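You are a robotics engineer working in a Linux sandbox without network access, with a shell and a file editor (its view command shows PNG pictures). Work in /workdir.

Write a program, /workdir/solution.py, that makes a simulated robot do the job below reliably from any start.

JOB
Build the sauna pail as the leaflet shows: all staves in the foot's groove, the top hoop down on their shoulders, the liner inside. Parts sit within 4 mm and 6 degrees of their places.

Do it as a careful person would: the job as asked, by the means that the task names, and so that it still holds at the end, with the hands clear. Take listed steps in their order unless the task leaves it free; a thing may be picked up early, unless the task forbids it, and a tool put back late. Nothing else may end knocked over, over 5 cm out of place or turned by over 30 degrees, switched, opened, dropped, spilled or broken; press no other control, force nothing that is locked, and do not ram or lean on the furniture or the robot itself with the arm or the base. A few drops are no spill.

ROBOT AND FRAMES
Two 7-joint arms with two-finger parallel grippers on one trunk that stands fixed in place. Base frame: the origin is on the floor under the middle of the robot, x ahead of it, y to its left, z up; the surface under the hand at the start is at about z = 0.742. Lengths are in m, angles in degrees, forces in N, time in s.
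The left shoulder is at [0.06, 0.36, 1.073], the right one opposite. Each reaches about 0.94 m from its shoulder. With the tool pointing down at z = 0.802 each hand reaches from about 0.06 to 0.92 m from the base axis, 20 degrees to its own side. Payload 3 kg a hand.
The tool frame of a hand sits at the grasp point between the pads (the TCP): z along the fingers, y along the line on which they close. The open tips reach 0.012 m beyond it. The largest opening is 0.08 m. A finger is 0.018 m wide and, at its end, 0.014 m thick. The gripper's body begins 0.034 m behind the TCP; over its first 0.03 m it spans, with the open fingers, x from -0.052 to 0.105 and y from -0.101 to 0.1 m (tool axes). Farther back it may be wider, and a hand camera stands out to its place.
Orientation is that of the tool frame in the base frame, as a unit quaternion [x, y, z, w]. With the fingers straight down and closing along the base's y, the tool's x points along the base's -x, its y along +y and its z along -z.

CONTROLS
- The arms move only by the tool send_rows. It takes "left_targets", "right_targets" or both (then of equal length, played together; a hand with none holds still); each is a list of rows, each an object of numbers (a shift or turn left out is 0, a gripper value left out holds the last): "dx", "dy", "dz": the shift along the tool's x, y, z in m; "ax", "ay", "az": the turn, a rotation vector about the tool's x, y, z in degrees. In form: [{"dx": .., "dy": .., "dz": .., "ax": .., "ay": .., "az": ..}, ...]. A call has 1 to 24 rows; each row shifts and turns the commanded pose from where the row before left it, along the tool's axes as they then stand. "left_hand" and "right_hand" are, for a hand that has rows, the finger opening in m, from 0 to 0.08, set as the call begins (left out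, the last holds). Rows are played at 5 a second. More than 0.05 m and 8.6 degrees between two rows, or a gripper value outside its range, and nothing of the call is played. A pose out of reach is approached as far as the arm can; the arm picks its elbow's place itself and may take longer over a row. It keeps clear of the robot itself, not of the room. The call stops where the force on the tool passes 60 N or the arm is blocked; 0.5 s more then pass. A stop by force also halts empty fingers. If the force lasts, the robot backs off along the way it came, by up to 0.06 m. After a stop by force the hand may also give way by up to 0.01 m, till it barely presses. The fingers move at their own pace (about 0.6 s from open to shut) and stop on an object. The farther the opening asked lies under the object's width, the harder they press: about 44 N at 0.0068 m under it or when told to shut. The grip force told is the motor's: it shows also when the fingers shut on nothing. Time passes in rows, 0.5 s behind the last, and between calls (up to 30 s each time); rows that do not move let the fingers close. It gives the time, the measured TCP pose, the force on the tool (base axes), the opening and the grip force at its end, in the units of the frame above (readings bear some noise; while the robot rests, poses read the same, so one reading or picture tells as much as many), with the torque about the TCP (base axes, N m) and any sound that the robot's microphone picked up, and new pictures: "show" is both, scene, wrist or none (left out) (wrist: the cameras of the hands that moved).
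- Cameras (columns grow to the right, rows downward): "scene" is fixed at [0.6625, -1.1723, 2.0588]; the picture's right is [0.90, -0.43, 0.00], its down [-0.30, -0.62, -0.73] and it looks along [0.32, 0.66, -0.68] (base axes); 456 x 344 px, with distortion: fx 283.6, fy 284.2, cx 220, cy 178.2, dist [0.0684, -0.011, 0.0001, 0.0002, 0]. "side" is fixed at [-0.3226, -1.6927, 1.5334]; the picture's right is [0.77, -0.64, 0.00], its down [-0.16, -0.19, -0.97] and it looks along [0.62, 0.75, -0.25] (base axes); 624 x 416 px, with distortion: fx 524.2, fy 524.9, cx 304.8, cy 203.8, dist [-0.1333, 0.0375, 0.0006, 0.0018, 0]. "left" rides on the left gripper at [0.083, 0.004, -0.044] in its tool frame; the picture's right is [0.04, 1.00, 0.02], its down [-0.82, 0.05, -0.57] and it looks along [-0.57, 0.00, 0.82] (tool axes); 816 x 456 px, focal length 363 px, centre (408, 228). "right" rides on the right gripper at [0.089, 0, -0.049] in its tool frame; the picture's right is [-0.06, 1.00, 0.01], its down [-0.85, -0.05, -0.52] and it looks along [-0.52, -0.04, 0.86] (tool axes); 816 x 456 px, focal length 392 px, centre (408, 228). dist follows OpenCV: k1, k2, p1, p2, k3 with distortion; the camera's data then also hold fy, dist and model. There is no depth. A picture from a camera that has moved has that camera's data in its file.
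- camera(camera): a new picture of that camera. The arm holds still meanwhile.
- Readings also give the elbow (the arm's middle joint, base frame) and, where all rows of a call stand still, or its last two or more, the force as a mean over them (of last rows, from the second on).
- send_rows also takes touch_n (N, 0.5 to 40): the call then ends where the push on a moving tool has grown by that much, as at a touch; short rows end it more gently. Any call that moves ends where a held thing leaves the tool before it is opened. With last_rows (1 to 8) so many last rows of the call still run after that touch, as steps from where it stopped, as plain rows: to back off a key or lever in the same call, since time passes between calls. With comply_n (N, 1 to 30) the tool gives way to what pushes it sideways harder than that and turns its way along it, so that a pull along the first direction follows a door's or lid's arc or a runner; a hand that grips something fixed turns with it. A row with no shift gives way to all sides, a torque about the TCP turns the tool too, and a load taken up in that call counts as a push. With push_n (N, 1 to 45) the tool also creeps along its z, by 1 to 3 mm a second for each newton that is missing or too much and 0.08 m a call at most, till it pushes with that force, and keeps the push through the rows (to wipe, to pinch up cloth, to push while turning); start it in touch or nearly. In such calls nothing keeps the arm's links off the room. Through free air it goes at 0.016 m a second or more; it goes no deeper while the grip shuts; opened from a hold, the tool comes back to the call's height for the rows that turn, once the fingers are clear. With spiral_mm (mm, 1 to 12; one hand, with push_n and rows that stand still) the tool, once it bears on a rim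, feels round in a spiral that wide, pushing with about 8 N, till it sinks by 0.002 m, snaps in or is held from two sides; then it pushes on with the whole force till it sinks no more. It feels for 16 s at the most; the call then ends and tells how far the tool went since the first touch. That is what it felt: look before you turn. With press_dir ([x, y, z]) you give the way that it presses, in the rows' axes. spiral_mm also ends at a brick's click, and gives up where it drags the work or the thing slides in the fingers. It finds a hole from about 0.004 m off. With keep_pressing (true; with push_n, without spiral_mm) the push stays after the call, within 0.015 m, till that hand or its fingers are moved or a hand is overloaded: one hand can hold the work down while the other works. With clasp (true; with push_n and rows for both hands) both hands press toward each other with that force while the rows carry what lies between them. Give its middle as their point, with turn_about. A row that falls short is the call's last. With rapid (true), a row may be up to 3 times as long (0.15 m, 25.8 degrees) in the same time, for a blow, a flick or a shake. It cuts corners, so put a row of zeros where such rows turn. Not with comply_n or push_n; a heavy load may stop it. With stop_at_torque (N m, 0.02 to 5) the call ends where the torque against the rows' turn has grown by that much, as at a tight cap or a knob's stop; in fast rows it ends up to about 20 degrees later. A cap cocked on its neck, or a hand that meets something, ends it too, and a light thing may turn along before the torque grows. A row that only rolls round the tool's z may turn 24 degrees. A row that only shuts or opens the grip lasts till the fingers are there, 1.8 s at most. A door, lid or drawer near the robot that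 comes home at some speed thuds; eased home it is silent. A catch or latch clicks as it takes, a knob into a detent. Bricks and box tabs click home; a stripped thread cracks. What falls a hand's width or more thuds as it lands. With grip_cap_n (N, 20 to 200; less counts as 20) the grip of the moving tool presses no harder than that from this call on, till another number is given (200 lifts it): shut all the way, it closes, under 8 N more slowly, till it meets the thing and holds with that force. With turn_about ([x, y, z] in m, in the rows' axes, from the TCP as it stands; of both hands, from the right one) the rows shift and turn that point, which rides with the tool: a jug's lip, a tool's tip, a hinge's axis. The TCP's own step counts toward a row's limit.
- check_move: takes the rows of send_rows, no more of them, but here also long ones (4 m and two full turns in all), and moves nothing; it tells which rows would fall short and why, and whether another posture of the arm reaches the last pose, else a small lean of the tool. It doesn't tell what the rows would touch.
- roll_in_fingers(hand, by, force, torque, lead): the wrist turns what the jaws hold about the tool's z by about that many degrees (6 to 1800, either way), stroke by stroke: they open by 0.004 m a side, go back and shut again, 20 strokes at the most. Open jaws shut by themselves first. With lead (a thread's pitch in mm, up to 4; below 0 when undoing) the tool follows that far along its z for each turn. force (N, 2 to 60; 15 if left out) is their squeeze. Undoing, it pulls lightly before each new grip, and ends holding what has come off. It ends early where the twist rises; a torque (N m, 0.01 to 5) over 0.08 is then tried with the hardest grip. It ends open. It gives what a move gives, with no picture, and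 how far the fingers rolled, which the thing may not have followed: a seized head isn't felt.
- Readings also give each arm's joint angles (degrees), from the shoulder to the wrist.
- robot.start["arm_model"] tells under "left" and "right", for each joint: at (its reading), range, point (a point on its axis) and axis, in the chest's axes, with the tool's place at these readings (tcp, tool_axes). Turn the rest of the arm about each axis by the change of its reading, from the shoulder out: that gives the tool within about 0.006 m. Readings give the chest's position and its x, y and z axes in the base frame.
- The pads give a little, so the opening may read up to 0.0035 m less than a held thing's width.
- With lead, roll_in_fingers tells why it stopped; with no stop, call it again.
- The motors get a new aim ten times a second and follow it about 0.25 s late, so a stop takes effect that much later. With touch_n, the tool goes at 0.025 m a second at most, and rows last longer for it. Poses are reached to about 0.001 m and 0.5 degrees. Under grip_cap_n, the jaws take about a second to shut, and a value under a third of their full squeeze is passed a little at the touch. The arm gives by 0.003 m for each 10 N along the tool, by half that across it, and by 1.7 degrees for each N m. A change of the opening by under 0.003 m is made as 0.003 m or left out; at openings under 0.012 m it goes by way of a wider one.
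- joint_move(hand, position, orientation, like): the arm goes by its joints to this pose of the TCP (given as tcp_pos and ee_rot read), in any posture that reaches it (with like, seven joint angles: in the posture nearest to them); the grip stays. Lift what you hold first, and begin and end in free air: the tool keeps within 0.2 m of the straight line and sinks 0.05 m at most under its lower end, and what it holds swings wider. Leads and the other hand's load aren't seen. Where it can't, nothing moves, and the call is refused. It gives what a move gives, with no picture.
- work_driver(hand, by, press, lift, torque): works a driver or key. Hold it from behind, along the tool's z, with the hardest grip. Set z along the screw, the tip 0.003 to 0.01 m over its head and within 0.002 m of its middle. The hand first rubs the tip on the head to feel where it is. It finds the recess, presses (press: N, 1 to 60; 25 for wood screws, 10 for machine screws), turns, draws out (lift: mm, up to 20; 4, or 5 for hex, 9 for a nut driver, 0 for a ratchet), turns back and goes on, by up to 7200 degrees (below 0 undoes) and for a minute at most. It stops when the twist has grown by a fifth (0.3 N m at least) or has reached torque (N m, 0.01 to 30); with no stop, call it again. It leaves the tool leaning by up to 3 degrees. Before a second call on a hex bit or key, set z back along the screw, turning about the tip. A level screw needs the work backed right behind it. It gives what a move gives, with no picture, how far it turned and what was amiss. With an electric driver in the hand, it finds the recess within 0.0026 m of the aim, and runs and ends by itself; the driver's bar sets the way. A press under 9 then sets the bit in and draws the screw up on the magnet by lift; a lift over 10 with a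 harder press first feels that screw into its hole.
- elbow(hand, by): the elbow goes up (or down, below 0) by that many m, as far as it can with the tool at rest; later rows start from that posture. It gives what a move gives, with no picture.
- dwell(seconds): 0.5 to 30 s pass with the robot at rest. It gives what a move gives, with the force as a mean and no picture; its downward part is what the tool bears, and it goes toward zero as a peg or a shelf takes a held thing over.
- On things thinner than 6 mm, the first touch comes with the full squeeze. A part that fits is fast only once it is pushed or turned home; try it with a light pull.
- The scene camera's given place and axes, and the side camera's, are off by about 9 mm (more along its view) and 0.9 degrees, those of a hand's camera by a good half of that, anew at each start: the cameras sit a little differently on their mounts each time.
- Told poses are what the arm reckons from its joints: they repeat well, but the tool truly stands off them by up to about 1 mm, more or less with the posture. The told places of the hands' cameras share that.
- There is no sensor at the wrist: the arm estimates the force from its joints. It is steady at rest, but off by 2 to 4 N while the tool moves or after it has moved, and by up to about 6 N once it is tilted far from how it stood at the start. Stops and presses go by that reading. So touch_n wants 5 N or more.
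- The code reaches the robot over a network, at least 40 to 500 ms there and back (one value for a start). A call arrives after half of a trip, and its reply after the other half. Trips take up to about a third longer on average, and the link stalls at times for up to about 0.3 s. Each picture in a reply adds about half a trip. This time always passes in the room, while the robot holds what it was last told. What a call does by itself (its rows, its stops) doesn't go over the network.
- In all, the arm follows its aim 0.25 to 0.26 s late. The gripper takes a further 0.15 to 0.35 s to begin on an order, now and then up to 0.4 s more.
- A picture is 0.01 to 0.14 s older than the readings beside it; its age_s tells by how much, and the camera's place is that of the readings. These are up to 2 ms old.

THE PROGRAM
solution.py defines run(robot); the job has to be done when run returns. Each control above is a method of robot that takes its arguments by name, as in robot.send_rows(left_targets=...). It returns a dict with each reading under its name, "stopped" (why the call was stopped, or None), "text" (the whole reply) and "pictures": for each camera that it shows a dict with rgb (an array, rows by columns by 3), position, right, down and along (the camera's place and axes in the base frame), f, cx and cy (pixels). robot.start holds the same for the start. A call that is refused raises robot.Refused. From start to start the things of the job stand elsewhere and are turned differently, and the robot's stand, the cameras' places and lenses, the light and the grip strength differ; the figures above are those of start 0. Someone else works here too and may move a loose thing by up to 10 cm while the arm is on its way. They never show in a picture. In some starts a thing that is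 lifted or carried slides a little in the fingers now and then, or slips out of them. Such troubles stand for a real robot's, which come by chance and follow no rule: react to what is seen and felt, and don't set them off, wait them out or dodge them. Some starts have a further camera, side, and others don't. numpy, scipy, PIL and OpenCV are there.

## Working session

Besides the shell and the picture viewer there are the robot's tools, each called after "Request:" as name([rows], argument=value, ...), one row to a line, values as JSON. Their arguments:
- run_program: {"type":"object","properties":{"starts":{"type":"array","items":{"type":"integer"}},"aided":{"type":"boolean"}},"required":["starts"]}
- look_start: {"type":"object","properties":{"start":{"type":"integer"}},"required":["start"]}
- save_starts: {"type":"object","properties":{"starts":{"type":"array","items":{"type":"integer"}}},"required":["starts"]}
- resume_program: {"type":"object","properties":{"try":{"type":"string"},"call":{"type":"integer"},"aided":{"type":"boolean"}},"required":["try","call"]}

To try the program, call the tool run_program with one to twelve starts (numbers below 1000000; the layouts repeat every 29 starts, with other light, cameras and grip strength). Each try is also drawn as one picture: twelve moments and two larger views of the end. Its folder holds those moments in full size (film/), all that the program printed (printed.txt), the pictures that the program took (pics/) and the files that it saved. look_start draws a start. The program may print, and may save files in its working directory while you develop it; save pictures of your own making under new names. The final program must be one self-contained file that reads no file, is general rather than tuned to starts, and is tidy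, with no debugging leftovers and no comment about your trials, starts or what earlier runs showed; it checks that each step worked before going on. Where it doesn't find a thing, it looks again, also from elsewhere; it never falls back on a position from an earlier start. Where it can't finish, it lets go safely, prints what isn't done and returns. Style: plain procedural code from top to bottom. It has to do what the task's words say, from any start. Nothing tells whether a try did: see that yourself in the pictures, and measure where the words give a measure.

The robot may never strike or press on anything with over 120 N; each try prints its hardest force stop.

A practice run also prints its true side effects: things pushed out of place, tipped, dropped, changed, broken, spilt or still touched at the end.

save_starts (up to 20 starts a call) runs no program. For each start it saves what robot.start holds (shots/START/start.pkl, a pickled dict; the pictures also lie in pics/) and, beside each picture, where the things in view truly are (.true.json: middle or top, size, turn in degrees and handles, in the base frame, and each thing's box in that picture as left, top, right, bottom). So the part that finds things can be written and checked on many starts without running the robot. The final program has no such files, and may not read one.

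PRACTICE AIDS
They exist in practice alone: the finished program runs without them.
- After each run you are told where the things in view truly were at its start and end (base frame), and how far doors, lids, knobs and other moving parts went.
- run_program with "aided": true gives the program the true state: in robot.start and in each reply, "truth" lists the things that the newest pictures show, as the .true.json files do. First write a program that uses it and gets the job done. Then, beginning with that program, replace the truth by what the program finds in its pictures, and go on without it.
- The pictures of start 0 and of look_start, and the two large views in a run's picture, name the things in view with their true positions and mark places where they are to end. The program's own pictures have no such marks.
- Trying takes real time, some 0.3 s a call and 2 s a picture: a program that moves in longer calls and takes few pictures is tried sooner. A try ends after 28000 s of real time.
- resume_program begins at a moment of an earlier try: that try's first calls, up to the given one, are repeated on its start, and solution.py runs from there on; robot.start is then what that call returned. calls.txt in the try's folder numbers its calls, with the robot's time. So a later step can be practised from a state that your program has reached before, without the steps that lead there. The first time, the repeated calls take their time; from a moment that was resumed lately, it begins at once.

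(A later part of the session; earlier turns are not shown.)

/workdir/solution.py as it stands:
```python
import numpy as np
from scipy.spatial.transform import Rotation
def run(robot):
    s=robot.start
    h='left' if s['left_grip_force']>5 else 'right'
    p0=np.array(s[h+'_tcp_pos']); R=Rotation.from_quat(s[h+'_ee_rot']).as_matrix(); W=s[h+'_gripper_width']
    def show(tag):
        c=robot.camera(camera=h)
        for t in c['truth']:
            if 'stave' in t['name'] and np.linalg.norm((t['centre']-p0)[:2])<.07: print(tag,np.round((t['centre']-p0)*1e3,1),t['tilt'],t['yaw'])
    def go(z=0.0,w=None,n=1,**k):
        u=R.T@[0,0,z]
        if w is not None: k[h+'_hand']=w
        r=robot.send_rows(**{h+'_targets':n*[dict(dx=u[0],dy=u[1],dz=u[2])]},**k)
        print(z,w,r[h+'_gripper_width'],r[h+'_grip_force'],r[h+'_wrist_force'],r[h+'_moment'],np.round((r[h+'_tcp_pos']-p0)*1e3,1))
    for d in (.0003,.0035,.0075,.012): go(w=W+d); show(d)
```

```bash
cd /workdir && ls && ls dev && grep -n "def let_go" -A25 dev/*.py | head -60
```

```text
dev
dev_bak1
dev_bak2
dev_bak3
dev_bak4
dev_bak5
dev_bak6
dev_bak7
e1.py
e2.py
e3.py
e4.py
e5.py
e6.py
e7.py
e8.py
e9.py
ed.py
fin.py
final.py
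jj.py
lf.py
lg.sh
lg2.sh
lg3.sh
lib.py
m.png
m1.png
mk.sh
mon.py
pics
pv.py
rp.py
rs.py
rs2.py
runs
shots
solution.py
start0
sv.py
t1.py
t10.py
t11.py
t12.py
t13.py
t14.py
t15.py
t16.py
t17.py
t18.py
t19.py
t2.py
t20.py
t21.py
t22.py
t23.py
t3.py
t30.py
t31.py
t32.py
t33.py
t34.py
t35.py
t36.py
t37.py
t38.py
t39.py
t4.py
t40.py
t41.py
t42.py
t43.py
t44.py
t45.py
t5.py
t50.py
t51.py
t52.py
t53.py
t54.py
t55.py
t56.py
t57.py
t58.py
t59.py
t6.py
t7.py
t8.py
t9.py
tr.py
ut.py
z.png
A.pkl
ba.py
explore1.py
explore2.py
g1.py
g2.py
p1.py
p2.py
p3.py
p4.py
p45.py
p5.py
p6.py
p7.py
rect.py
x1.py
x2.py
x3.py
x4.py
x5.py
x6.py
z.py
dev/p7.py:63:def let_go(job, grip):
dev/p7.py-64-    """Open the fingers little by little, since a quick opening can tip a stave over, and draw back."""
dev/p7.py-65-    hand, width = grip["hand"], job["reply"][grip["hand"] + "_gripper_width"]
dev/p7.py-66-    if job["held"] or job["reply"][hand + "_grip_force"] > 5:
dev/p7.py-67-        for opening in np.linspace(width, max(grip["width"], width) + RELEASE_ROOM, 4)[1:]:
dev/p7.py-68-            set_fingers(job, hand, opening)
dev/p7.py-69-    draw_back(job, hand)
dev/p7.py-70-
dev/p7.py-71-
dev/p7.py-72-def hand_over(job, plan):
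dev/p7.py-73-    """Offer the held stave and let the other hand take it. Whichever hand is left empty goes aside."""
dev/p7.py-74-    part, giver = plan["part"], plan["first grip"]["hand"]
dev/p7.py-75-    if not (carry(job, giver, part, plan["offer"]) and bear(job, giver, part, [plan["offer"] @ inv(part["hold"])])
dev/p7.py-76-            and see_held(job, giver, part)):
dev/p7.py-77-        return False
dev/p7.py-78-    taken = take_hold(job, part, plan["grip"])
dev/p7.py-79-    grip = plan["first grip"] if taken else plan["grip"]
dev/p7.py-80-    set_fingers(job, grip["hand"], grip["width"] + FINGER_ROOM)
dev/p7.py-81-    move(job, grip["hand"], [job["aim"][grip["hand"]] @ shift(0, 0, -0.08)], step=0.01)
dev/p7.py-82-    park(job, grip["hand"])
dev/p7.py-83-    return taken
dev/p7.py-84-
dev/p7.py-85-
dev/p7.py-86-def holding(job, hand):
dev/p7.py-87-    """Whether there is something between this hand's shut fingers."""
dev/p7.py-88-    return job["reply"][hand + "_gripper_width"] > 0.001
```

```bash
cd /workdir && cat mk.sh fin.py lg3.sh ed.py
```

```text
cd /workdir; cat dev/p1.py dev/p2.py dev/p3.py dev/p4.py dev/p45.py dev/p5.py dev/p6.py dev/p7.py $(ls dev/p8.py dev/p9.py 2>/dev/null) dev/z.py $1 > solution.py; python3 -c "import solution"
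import re,sys,ast
src=''.join(open(f'dev/{p}.py').read() for p in 'p1 p2 p3 p4 p45 p5 p6 p7'.split())
out=[]
for l in src.split('\n'):
    s=l.strip()
    if s.startswith(('log(','true(','mark(','JOB.','o=[]','if tried>5','if part: log(')): continue
    out.append(l.rstrip())
src='\n'.join(out)
src=re.sub(r'\n{4,}','\n\n\n',src)
src=re.sub(r'\n+(# -{20,})',r'\n\n\n\1',src).rstrip()+'\n'
open(sys.argv[1] if len(sys.argv)>1 else 'solution.py','w').write(src)
t=ast.parse(src)
names=[n.id for n in ast.walk(t) if isinstance(n,ast.Name) and isinstance(n.ctx,ast.Load)]
for n in t.body:
    if isinstance(n,ast.FunctionDef):
        if n.name not in names and n.name!='run': print('unused function',n.name)
        loads={m.id for m in ast.walk(n) if isinstance(m,ast.Name) and isinstance(m.ctx,ast.Load)}
        for a in n.args.args:
            if a.arg not in loads: print('unused arg',n.name,a.arg)
        for m in ast.walk(n):
            if isinstance(m,ast.Name) and isinstance(m.ctx,ast.Store) and m.id not in loads and m.id!='_': print('unused local',n.name,m.id)
    if isinstance(n,ast.Assign):
        for m in ast.walk(n.targets[0]):
            if isinstance(m,ast.Name) and m.id not in names: print('unused const',m.id)
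import builtins
defined={m.id for m in ast.walk(t) if isinstance(m,ast.Name) and isinstance(m.ctx,ast.Store)}|{m.name for m in ast.walk(t) if isinstance(m,(ast.FunctionDef,ast.ExceptHandler))}|{m.arg for m in ast.walk(t) if isinstance(m,ast.arg)}|{(a.asname or a.name) for m in ast.walk(t) if isinstance(m,(ast.Import,ast.ImportFrom)) for a in m.names}|set(dir(builtins))
print('undefined',set(names)-defined)
L=src.split('\n'); print(len(L),'lines; longest',max(map(len,L)),'; over 130:',sum(len(l)>130 for l in L))
for d in "$@"; do echo "## $d"; grep -E "FAILED|LOST|SEARCHED|DRAG|PUT DOWN|SHORT|REFUSED|HANDOVER|ound|left the tool|60 N|passed|blocked|TROUBLE|CRASH|depth .* ([4-9]|[0-9][0-9])\.[0-9]$" runs/$d/log.txt | grep -v "depth (0, 0) 1[456]\." | sed -E "s/  +/ /g; s/\[ /[/g; s/array//g; s/\{'stave': (.), 'hoop': (.), 'liner': (.)\}/\1\2\3/; s/\.,//g; s/(LOST [a-z]+ [^ ]+ [^ ]+ [^ ]+).*/\1/; s/(HANDOVER).*/\1/; s/(SHORT [^]]*\]).*/\1/; s/SEARCHED \[[^]]*\]/SEARCHED/; s/\((left|right) hand\): the held thing left the tool; the commanded pose is now the measured one/LEFT TOOL/" | cut -c1-150 | head -${N:-9}; done
import re
def sub(f,*pairs):
    f='/workdir/dev/'+f+'.py'; s=open(f).read()
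    for a,b in zip(pairs[::2],pairs[1::2]):
        assert a in s,(f,a)
        s=s.replace(a,b)
    open(f,'w').write(s)
def fn(f,name,new):
    f='/workdir/dev/'+f+'.py'; s=open(f).read()
    a=s.index('def %s('%name); m=re.compile(r'\n\n+(?=\S)|\n*\Z').search(s,a)
    open(f,'w').write(s[:a]+new.strip('\n')+s[m.start():] if new else s[:a]+s[m.end():])
```

```bash
cd /workdir && python3 fin.py final.py && sed -n 1,520p final.py
```

```text
undefined set()
1909 lines; longest 129 ; over 130: 0
"""Build the staved sauna pail: handle stave, seven staves, top hoop, liner."""
from itertools import product

import cv2
import numpy as np
from scipy.spatial import ConvexHull, cKDTree
from scipy.spatial.transform import Rotation

# The leaflet's order. Slot 0 is the far side of the foot; the others follow clockwise, seen from above.
STEPS = [("handle", 0)] + [("stave", slot) for slot in (1, 2, 3, 4, 7, 6, 5)] + [("hoop", None), ("liner", None)]
STAVES = ("stave", "handle")
KIT = {"stave": 8, "hoop": 1, "liner": 1}
SQUEEZE = {"stave": 200, "handle": 200, "hoop": 35, "liner": 25}  # the most that the grip may press, in N

HANDS = ("right", "left")
SIDE = {"left": 1.0, "right": -1.0}
OTHER = {"left": "right", "right": "left"}
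UPPER_ARM, FOREARM, WRIST_OFFSET, HAND_LENGTH = 0.3266, 0.3928, 0.088, 0.2073
BENCH_HEIGHT = 0.742
TRAVEL_HEIGHT = 0.225                                   # of the tool over the board
FINGER_ROOM, RELEASE_ROOM = 0.016, 0.010                # how much wider than a part the fingers open
CLEAR, SURE, FOUND, STILL_THERE = 0.68, 0.6, 0.5, 0.35  # shares of a part's edges that the pictures confirm
FALLEN = 8                                              # degrees of tilt from which a stave no longer stands
STOPOVER_COST = 5
SEARCH_ROUNDS = ((1.5, 0.0025), (1.0, 0.002), (0.6, 0.0015), (0.35, 0.001), (0.2, 0.0008))

MM = 0.001
UP = np.array([0.0, 0.0, 1.0])
inv = np.linalg.inv
norm = np.linalg.norm


# ---------------------------------------------------------------- poses (4 x 4 matrices)

def frame(rotation, place):
    pose = np.eye(4)
    pose[:3, :3] = rotation
    pose[:3, 3] = place
    return pose


def shift(x, y, z):
    return frame(np.eye(3), (x, y, z))


def turn(axis, degrees):
    i, j = {"x": (1, 2), "y": (2, 0), "z": (0, 1)}[axis]
    pose = np.eye(4)
    pose[i, i] = pose[j, j] = np.cos(np.radians(degrees))
    pose[j, i] = np.sin(np.radians(degrees))
    pose[i, j] = -pose[j, i]
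    return pose


def raised(pose, height):
    return shift(0, 0, height) @ pose


def drawn_back(pose, distance):
    """A tool pose moved as steeply upward as the pads can slide along what lies between them."""
    return shift(*distance * square_to(pose[:3, 1], UP)) @ pose


def apply(pose, points):
    return np.asarray(points) @ pose[:3, :3].T + pose[:3, 3]


def from_vector(vector):
    return frame(Rotation.from_rotvec(vector[3:]).as_matrix(), vector[:3])


def to_vector(pose):
    return np.r_[pose[:3, 3], Rotation.from_matrix(pose[:3, :3]).as_rotvec()]


def difference(first, second):
    """Distance in m and angle in degrees between two poses."""
    vector = to_vector(inv(first) @ second)
    return norm(vector[:3]), np.degrees(norm(vector[3:]))


def angle_between(first, second):
    return np.degrees(np.arccos(np.clip(first @ second, -1, 1)))


def tilt_of(pose):
    return angle_between(pose[:3, 2], UP)


def unit(vectors):
    return vectors / np.maximum(norm(vectors, axis=-1, keepdims=True), 1e-12)


def square_to(axis, vector):
    """The direction nearest to the vector that is at right angles to the axis."""
    return unit(vector - (vector @ axis) * axis)


# ---------------------------------------------------------------- the arms

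def shoulder(hand):
    return np.array([0.06, 0.36 * SIDE[hand], 1.073])


def tool_pose(place, heading, lean=(0.0, 0.0)):
    """Fingers down, turned by heading (0: camera toward the robot), then leaned about a level axis."""
    leaned = from_vector(np.r_[place, np.radians(lean), 0.0])
    return leaned @ turn("z", heading) @ turn("y", 180)


def middle_heading(hand, place):
    """The tool's heading at this place with the wrist in the middle of its roll."""
    out = place - shoulder(hand)
    return np.degrees(np.arctan2(out[1], out[0])) - 45 * SIDE[hand]


def tool_numbers(hand, pose):
    """The inverse of tool_pose, with the heading on the branch that the wrist can reach."""
    axis = np.cross(-UP, pose[:3, 2])
    lean = unit(axis) * np.arctan2(norm(axis), -pose[2, 2])
    level = Rotation.from_rotvec(-lean).as_matrix() @ pose[:3, :3]
    middle = middle_heading(hand, pose[:3, 3])
    heading = np.degrees(np.arctan2(-level[1, 0], -level[0, 0]))
    return np.r_[pose[:3, 3], middle + (heading - middle + 180) % 360 - 180, np.degrees(lean[:2])]


def wrist_of(hand, pose):
    """With the elbow up: the wrist's middle in the tool frame, and the forearm's direction in the base frame."""
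    along = pose[:3, 2]
    flange = pose[:3, 3] - HAND_LENGTH * along - shoulder(hand)
    wrist = flange - WRIST_OFFSET * square_to(along, flange)
    length = norm(wrist)
    bend = np.arccos(np.clip((length ** 2 + FOREARM ** 2 - UPPER_ARM ** 2) / (2 * length * FOREARM), -1, 1)) + 0.21
    forearm = unit(np.cos(bend) * wrist / length - np.sin(bend) * square_to(wrist / length, UP))
    return -HAND_LENGTH * UP - WRIST_OFFSET * square_to(along, forearm) @ pose[:3, :3], forearm


def spare_reach(hand, pose):
    """What is left at this pose of the arm's length (m), of the wrist's roll and of its bend and twist (degrees)."""
    wrist, forearm = wrist_of(hand, pose)
    roll = np.degrees(np.arctan2(-wrist[1], wrist[0])) - 45 * SIDE[hand]
    bend = angle_between(forearm, pose[:3, 2])
    twist = angle_between(square_to(forearm, pose[:3, 2]), square_to(forearm, -UP))
    return (UPPER_ARM + FOREARM - norm(apply(pose, wrist) - shoulder(hand)), 164 - abs((roll + 180) % 360 - 180),
            min(bend, 135 - twist))


def note_reply(job, reply):
    """Keep the readings, with each tool's pose corrected by what its camera has measured of arm and fingers."""
    job["reply"] = reply
    for hand in HANDS:
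        told = frame(Rotation.from_quat(reply[hand + "_ee_rot"]).as_matrix(), reply[hand + "_tcp_pos"])
        job["tool"][hand] = job["error"][hand] @ told @ job["fingers"][hand]


def command(job, control, **arguments):
    """Call one of the robot's controls. False if it was refused or stopped."""
    try:
        note_reply(job, getattr(job["robot"], control)(**arguments))
    except job["robot"].Refused as refusal:
        print("The robot refused a call:", refusal)
        return False
    return not job["reply"]["stopped"]


def between(hand, start, goals, step, degrees):
    """Poses along straight legs through the goals, at most a step and so many degrees apart."""
    poses = [start]
    here = tool_numbers(hand, start)
    for goal in goals:
        there = tool_numbers(hand, goal)
        change = there - here
        count = int(max(1, np.ceil(norm(change[:3]) / step), np.ceil((abs(change[3]) + norm(change[4:])) / degrees)))
        for numbers in np.linspace(here, there, count + 1)[1:]:
            poses.append(tool_pose(numbers[:3], numbers[3], numbers[4:]))
        here = there
    return np.array(poses)


def as_rows(poses):
    rows = []
    for before, after in zip(poses, poses[1:]):
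        vector = to_vector(inv(before) @ after)
        values = np.r_[vector[:3], np.degrees(vector[3:])]
        rows.append(dict(zip(("dx", "dy", "dz", "ax", "ay", "az"), map(float, values))))
    return rows


def move(job, hand, goals, step=0.04, degrees=8.0, opening=None, loaded=False, **options):
    """Play straight legs through the goals. False if the arm was stopped or fell short.

    Rows count from the commanded pose, which is not told. It is kept in job["aim"] and drawn
    toward the measured pose, except where the hand may be loaded and so stands off it.
    """
    rows = as_rows(between(hand, job["aim"][hand], goals, step, degrees) @ inv(job["fingers"][hand]))
    if opening is not None:
        options[hand + "_hand"] = float(np.clip(opening, 0, 0.08))
    for first in range(0, len(rows), 24):
        if not command(job, "send_rows", **{hand + "_targets": rows[first:first + 24]}, **options):
            job["aim"][hand] = job["tool"][hand]
            return False
    lag = to_vector(inv(goals[-1]) @ job["tool"][hand])
    arrived = norm(lag[:3]) < (0.012 if loaded else 0.005) and norm(lag[3:]) < 0.05
    share = 0.0 if loaded and arrived else 0.3 if norm(lag[:3]) < 0.0013 and arrived else 1.0
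    job["aim"][hand] = goals[-1] @ from_vector(share * lag)
    return arrived


def set_fingers(job, hand, opening, **options):
    options[hand + "_hand"] = float(np.clip(opening, 0, 0.08))
    command(job, "send_rows", **{hand + "_targets": [{"dz": 0.0}]}, **options)
    return job["reply"][hand + "_gripper_width"]


def raise_elbow(job, hand):
    """The elbow wanders aside where the wrist nears a limit; bring it up again."""
    if 45 < abs(job["reply"][hand + "_joint angles"][2]) < 135:
        command(job, "elbow", hand=hand, by=0.2)
        job["aim"][hand] = job["tool"][hand]


def is_wound(job, hand):
    """The first and third joints can turn half round against each other, which leaves them near their stops."""
    return abs(job["reply"][hand + "_joint angles"][2]) > 100


def unwind_shoulder(job, hand):
    if is_wound(job, hand):
        joints = np.array(job["reply"][hand + "_joint angles"])
        joints[:3] -= (180 * np.sign(joints[0]), 2 * joints[1], 180 * np.sign(joints[2]))
        command(job, "joint_move", hand=hand, position=job["reply"][hand + "_tcp_pos"],
                orientation=job["reply"][hand + "_ee_rot"], like=joints.tolist())
        job["aim"][hand] = job["tool"][hand]


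def within_reach(hand, pose, height):
    """This pose at the given height, drawn toward the shoulder and rolled back as far as needed."""
    numbers = tool_numbers(hand, pose)
    numbers[2] = height
    for _ in range(200):
        pose = tool_pose(numbers[:3], numbers[3], numbers[4:])
        length, roll, _ = spare_reach(hand, pose)
        if length < 0.008:
            numbers[:2] -= 0.003 * unit((numbers[:3] - shoulder(hand))[:2])
        elif roll < 0:
            numbers[3] += 2 * np.sign(middle_heading(hand, numbers[:3]) - numbers[3])
        else:
            break
    return pose


# ---------------------------------------------------------------- shapes of the kit
# Sizes are in mm for a kit of scale 1; the scale of the kit at hand is measured by the cameras.
# Each part's origin is the middle of its underside. A stave's shoulder faces its -y.

def rectangle_ring(outer_half, inner_half, outer_y, inner_y, z):
    return [(-outer_half, outer_y, z), (outer_half, outer_y, z), (inner_half, inner_y, z), (-inner_half, inner_y, z)]


def stave_ring(outer_y, inner_y, z):
    return rectangle_ring(27.15 - 0.414 * outer_y, 27.15 - 0.414 * inner_y, outer_y, inner_y, z)


def regular_ring(apothem, z, sides=8):
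    angles = (np.arange(sides) + 0.5) * 2 * np.pi / sides
    radius = apothem / np.cos(np.pi / sides)
    return np.c_[radius * np.cos(angles), radius * np.sin(angles), np.full(sides, z)]


def block(x, y, half_x, half_y, bottom, top):
    return np.array([rectangle_ring(half_x, half_x, -half_y, half_y, z) for z in (bottom, top)]) + (x, y, 0)


def wall_pieces(rings):
    rings = np.array(rings)
    return [rings[:, [i - 1, i]] for i in range(rings.shape[1])]


def loft_edges(rings, closed=False, spacing=4.0):
    """Points on the edges of the skin over these rings: place, direction and both faces' normals."""
    rings = np.array(rings, float)
    above, beside = np.roll(rings, -1, 0), np.roll(rings, -1, 1)
    normals = unit(np.cross(beside - rings, above - rings))
    edges = []
    for level, i in np.ndindex(rings.shape[:2]):
        top = level == len(rings) - 1 and not closed
        lower = normals[level - 1, i] if level or closed else -UP
        edges.append((rings[level, i], beside[level, i], lower, UP if top else normals[level, i]))
        if not top:
            edges.append((rings[level, i], above[level, i], normals[level, i - 1], normals[level, i]))
    samples = []
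    for start, end, first, second in edges:
        count = int(round(norm(end - start) / spacing - 0.25))
        for part in (np.arange(count) + 0.5) / max(count, 1):
            samples.append([(start + part * (end - start)) * MM, unit(end - start), first, second])
    return samples


def make_shape(edges, pieces):
    """Edge points, the planes of the convex pieces, and a cloud of points on the surface."""
    planes, cloud, corners = [], [], []
    for piece in pieces:
        hull = ConvexHull(np.reshape(piece, (-1, 3)) * MM)
        planes.append(np.unique(hull.equations.round(6), axis=0))
        corners.append(hull.points[hull.vertices])
        for a, b, c in hull.points[hull.simplices]:
            count = int(max(norm(b - a), norm(c - a), norm(c - b)) / (3 * MM)) + 1
            i, j = np.triu_indices(count + 1)
            cloud.append(a + np.outer(i, b - a) / count + np.outer(count - j, c - a) / count)
    cloud = np.vstack(cloud)
    cloud = cloud[np.unique((cloud / (4 * MM)).round(), axis=0, return_index=True)[1]]
    planes = np.array([np.resize(piece, (max(map(len, planes)), 4)) for piece in planes])
    middle = (cloud.min(0) + cloud.max(0)) / 2
    return {"edges": np.array(edges), "planes": planes, "corners": corners, "cloud": np.vstack([cloud] + corners),
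            "middle": middle, "radius": norm(np.vstack(corners) - middle, axis=1).max()}


def make_shapes():
    stave = [stave_ring(*ring) for ring in ((-4.9, 4.9, 1.5), (-4.9, 4.9, 82.8), (-2.5, 4.9, 82.8),
                                            (-2.5, 4.9, 100), (0.4, 4.8, 105.6))]
    grip = [rectangle_ring(half, half, -2.0, 4.1, z)
            for half, z in ((14.2, 103), (14.2, 128), (18.2, 158), (16.5, 167), (9, 171.3))]
    band = [regular_ring(*point) for point in ((74.6, 0), (74.6, 29), (73, 29), (71.8, 26), (71.8, 4))]
    disc = [regular_ring(*point) for point in ((61.6, 4), (61.6, 24.7), (59.7, 27))]
    hoop = [regular_ring(*point) for point in ((72.4, 0), (72.4, 17.2), (70.4, 17.2), (70.4, 0))]
    liner = [regular_ring(*point, 48) for point in ((52.8, 0), (56.9, 11.3), (59.45, 101.7), (56.5, 101.7), (56.2, 92))]
    rails = [block(x, y + side, 21.5, 3, 0, 16) for x in (-140, 140) for y in (-115, -51, 13, 77) for side in (-8.5, 8.5)]
    pad = [(y, 9.9, (0, 1, 0)) for y in np.arange(43, 49, 0.5)] + [(49.1, z, UP) for z in np.arange(-2, 9, 0.8)]
    nest = [block(79 * side, 0, 4, 19, 0, 10) for side in (-1, 1)] + [block(0, 79 * side, 19, 4, 0, 10) for side in (-1, 1)]
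    hand = [block(0, 0, 38, 110, -130, -28), block(26, 0, 85, 45, -100, -22), block(0, 0, 60, 60, -260, -130)]
    hand += [block(0, 48 * side, 14, 22, -34, 15) for side in (-1, 1)]
    return {
        "pads": make_shape([[(9 * MM, side * y * MM, z * MM), along, (1, 0, 0), (0, 0, 1)]
                            for side in (-1, 1) for y, z, along in pad],
                           [block(0, 45 * side, 8, 3, 0, 8) for side in (-1, 1)]),
        "grip": make_shape(loft_edges(grip), [grip[:2], grip[1:]]),
        "stave": make_shape(loft_edges(stave), [stave[:2], stave[2:]]),
        "handle": make_shape(loft_edges(stave) + loft_edges(grip), [stave[:2], stave[2:], grip[:2], grip[1:]]),
        "foot": make_shape(loft_edges(band + disc, spacing=6), wall_pieces(band) + [disc]),
        "hoop": make_shape(loft_edges(hoop, closed=True, spacing=6), wall_pieces(hoop)),
        "liner": make_shape(loft_edges(liner, spacing=6), [np.array(liner)[:3, ::2]]),
        "rails": make_shape([], rails + nest),
        "hand": make_shape([], hand),
    }


SHAPES = make_shapes()
GROOVE_RADIUS, GROOVE_FLOOR, DISC_TOP = 66.8, 4.0, 27.0
SHOULDER, STAVE_TOP, HANDLE_TOP = 83.0, 106.0, 172.0
BOARD_MIDDLE, BOARD_HALF, BOARD_THICKNESS = np.array([0.0, -19.0]), np.array([366.0, 135.0]), 11.5
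HOOP_RADIUS, HOOP_TOP = 71.4, 17.2
LINER_RADIUS, LINER_TOP, LINER_TAPER = 57.3, 102.0, 1.7


def kit_shift(job, x, y, z):
    return shift(*(job["scale"] * MM * np.array([x, y, z])))


def cloud_of(job, thing):
    return apply(thing["pose"], job["scale"] * SHAPES[thing["kind"]]["cloud"])


def middle_of(job, kind):
    return shift(*job["scale"] * SHAPES[kind]["middle"])


def off_board(job, points, margin=0.0):
    """Which points are not over the board, nor within so many mm of it."""
    local = apply(inv(job["board"]), points)[..., :2] / (job["scale"] * MM)
    return (abs(local - BOARD_MIDDLE) > BOARD_HALF + margin).any(-1)


def gripper_boxes(job, hand, opening):
    """Lower and upper corners, in the tool frame, of the fingers (the first six), the body and the camera."""
    half = opening / 2 / MM
    boxes = []
    for wide, near, far, back, front in ((9, 0, 14, -5, 12), (10, 5, 20, -15, -5), (11, 8, 27, -34, -15)):
        boxes.append([(-wide, half + near, back), (wide, half + far, front)])
        boxes.append([(-wide, -half - far, back), (wide, -half - near, front)])
    mount = job["mount"][hand]["pose"]
    camera = mount[:3, 3] / MM - 16 * mount[:3, 2]
    boxes += [[(-22, -101, -44), (22, 101, -34)], [(-32, -104, -130), (32, 104, -44)],
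              [(-52, -45, -84), (-30, 45, -44)], [(-50, -50, -200), (50, 50, -105)],
              [camera - (18, 15, 18), camera + (18, 15, 18)], [(30, -10, -95), (camera[0], 10, camera[2] + 5)]]
    return np.array(boxes) * MM


def arm_boxes(job, hand, pose, opening):
    """The gripper's boxes, followed by three for the wrist."""
    wrist = wrist_of(hand, pose)[0]
    middles = wrist + np.outer((-0.07, 0, 0.07), unit(np.cross(wrist, UP)))
    return np.concatenate([gripper_boxes(job, hand, opening), np.stack([middles - 0.045, middles + 0.045], 1)])


def corners_of(boxes):
    return boxes[:, np.array(list(np.ndindex(2, 2, 2))), np.arange(3)]


# ---------------------------------------------------------------- pictures

def make_view(job, camera, picture):
    """A picture with its lens data. For a hand's camera, the view's pose is that of the tool."""
    axes = np.array([picture["right"], picture["down"], picture["along"]], float).T
    told = frame(Rotation.from_matrix(axes).as_matrix(), picture["position"])
    image = cv2.GaussianBlur((np.asarray(picture["rgb"], np.float32) / 255 + 0.02) ** 0.7, (0, 0), 0.7)
    smooth = cv2.GaussianBlur(image, (0, 0), 1.0)
    green = (smooth[..., 1] - smooth[..., 0]) / (smooth[..., 1] + smooth[..., 0] + 0.1)
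    view = {"camera": camera, "pose": told, "image": image,
            "green": np.clip((green - 0.02) / 0.04, 0, 1), "light": smooth.max(-1) > 0.35,
            "focal": np.array([picture["f"], picture.get("fy", picture["f"])]),
            "centre": np.array([picture["cx"], picture["cy"]]) - 0.5, "dist": picture.get("dist")}
    if camera in HANDS:
        first = inv(job["tool"][camera]) @ told
        mount = job["mount"].setdefault(camera, {"told": first, "pose": first})
        view["told"] = told @ inv(mount["told"])
        view["pose"] = job["error"][camera] @ view["told"]
        view["tools"] = dict(job["tool"])
        view["openings"] = {hand: job["reply"][hand + "_gripper_width"] for hand in HANDS}
    return view


def eye_of(job, view):
    return view["pose"] @ job["mount"][view["camera"]]["pose"] if view["camera"] in HANDS else view["pose"]


def project(job, view, points, border=3):
    """Pixels of points in the base frame, and which of them are in the picture."""
    local = apply(inv(eye_of(job, view)), points)
    flat = local[..., :2] / np.maximum(local[..., 2:], 0.01)
    if view["dist"] is not None:
        square = np.minimum((flat ** 2).sum(-1, keepdims=True), 2.0)
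        flat = flat * (1 + view["dist"][0] * square + view["dist"][1] * square ** 2)
    pixels = flat * view["focal"] + view["centre"]
    last = np.array(view["image"].shape[1::-1]) - 1
    return pixels, (local[..., 2] > 0.02) & ((pixels >= border) & (pixels <= last - border)).all(-1)


def look_up(layer, pixels, *channels):
    columns = np.clip(pixels[..., 0] + 0.5, 0, layer.shape[1] - 1).astype(int)
    return layer[(np.clip(pixels[..., 1] + 0.5, 0, layer.shape[0] - 1).astype(int), columns, *channels)]


def find_board(job, views):
    """A rough pose of the foot from the green work board, or None."""
    xs, ys = np.arange(0.2, 1.4, 0.005), np.arange(-1.1, 1.1, 0.005)
    points = np.stack(np.broadcast_arrays(xs[:, None], ys[None, :], BENCH_HEIGHT + 0.012), -1)
    green, seen = np.zeros(points.shape[:2]), np.zeros(points.shape[:2])
    for view in views:
        pixels, inside = project(job, view, points)
        green += inside * look_up(view["green"], pixels)
        seen += inside
    green = (green / np.maximum(seen, 1)).astype(np.float32)
    ahead, left = np.mgrid[-55:56, -95:96] * 0.005
    best, pose = 0.15, None
    for yaw in np.arange(-30, 30.1, 1.5):
        depth, width = np.abs(np.tensordot(turn("z", -yaw)[:2, :2], [ahead, left], 1))
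        board = (depth < 0.135) & (width < 0.366)
        around = (depth < 0.185) & (width < 0.416) & ~board
        match = cv2.filter2D(green, -1, board / board.sum() - around / around.sum(), borderType=cv2.BORDER_CONSTANT)
        if match.max() > best:
            best = match.max()
            pose = shift(*points[np.unravel_index(match.argmax(), match.shape)]) @ turn("z", yaw - 90) @ shift(0, 0.019, 0)
    return pose


# ---------------------------------------------------------------- fitting shapes to pictures

def crosses(planes, points, eye):
    """Which lines from the points to the eye pass through one of these convex pieces."""
    near = np.tensordot(points, planes[..., :3], (1, 2)) + planes[..., 3] + 0.2 * MM
    far = planes[..., :3] @ eye + planes[..., 3] + 0.2 * MM
    part = near / np.where(near == far, 1e-9, near - far)
    enter = np.where(near > 0, np.where(far < 0, part, 2.0), 0.0).max(-1)
    leave = np.where(far > 0, part, 1.0).min(-1)
    return (enter < np.minimum(leave, 1.0)).any(-1)


def hidden(job, view, points, things):
    """Which points lie behind one of the things, the camera's own fingers or the other hand."""
    eye = eye_of(job, view)[:3, 3]
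    covered = np.zeros(len(points), bool)
    for hand, opening in view["openings"].items():
        tool = view["pose"] if hand == view["camera"] else view["tools"][hand]
        boxes = gripper_boxes(job, hand, opening)[:6 if hand == view["camera"] else None]
        boxes = boxes + np.array([[-2, -0.5, -1], [2, 0.5, 1.5]]) * MM
        planes = np.array([np.c_[np.r_[-np.eye(3), np.eye(3)], np.r_[low, -high]] for low, high in boxes])
        covered |= crosses(planes, apply(inv(tool), points), apply(inv(tool), eye))
    rays = unit(points - eye)
    for thing in things:
        shape = SHAPES[thing["kind"]]
        middle = apply(thing["pose"], job["scale"] * shape["middle"])
        close = ~covered & (norm(np.cross(rays, middle - eye), axis=1) < job["scale"] * shape["radius"])
        if close.any():
            local = apply(inv(thing["pose"]), np.vstack([points[close], eye])) / job["scale"]
            covered[close] = crosses(shape["planes"], local[:-1], local[-1])
    return covered


def edges_in_view(job, view, thing, things):
    """The thing's edge points that this view shows, and which of them are on its outline."""
    edges = SHAPES[thing["kind"]]["edges"]
    sight = unit(apply(inv(thing["pose"]), eye_of(job, view)[:3, 3]) - job["scale"] * edges[:, 0])
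    first, second = (sight * edges[:, 2]).sum(1), (sight * edges[:, 3]).sum(1)
    outline = first * second < 0
    crease = (np.minimum(first, second) > 0.1) & ((edges[:, 2] * edges[:, 3]).sum(1) < 0.92)
    points = apply(thing["pose"], job["scale"] * edges[:, 0])
    shown = (outline | crease) & project(job, view, points)[1]
    if shown.any():
        shown[shown] = ~hidden(job, view, points[shown], things)
    return edges[shown], outline[shown]


def nearest_edges(job, view, thing, edges, reach):
    """For each edge point the picture's edge within reach (pixels): its place, normal and strength (0 to 1)."""
    points = apply(thing["pose"], job["scale"] * edges[:, 0])
    pixels = project(job, view, points)[0]
    along = unit(project(job, view, points + MM * edges[:, 1] @ thing["pose"][:3, :3].T)[0] - pixels)
    across = along[:, ::-1] * (1, -1)
    offsets = np.arange(-np.ceil(reach) - 2, np.ceil(reach) + 2.1, 1.0 if reach > 4 else 0.5)
    profile = 0
```

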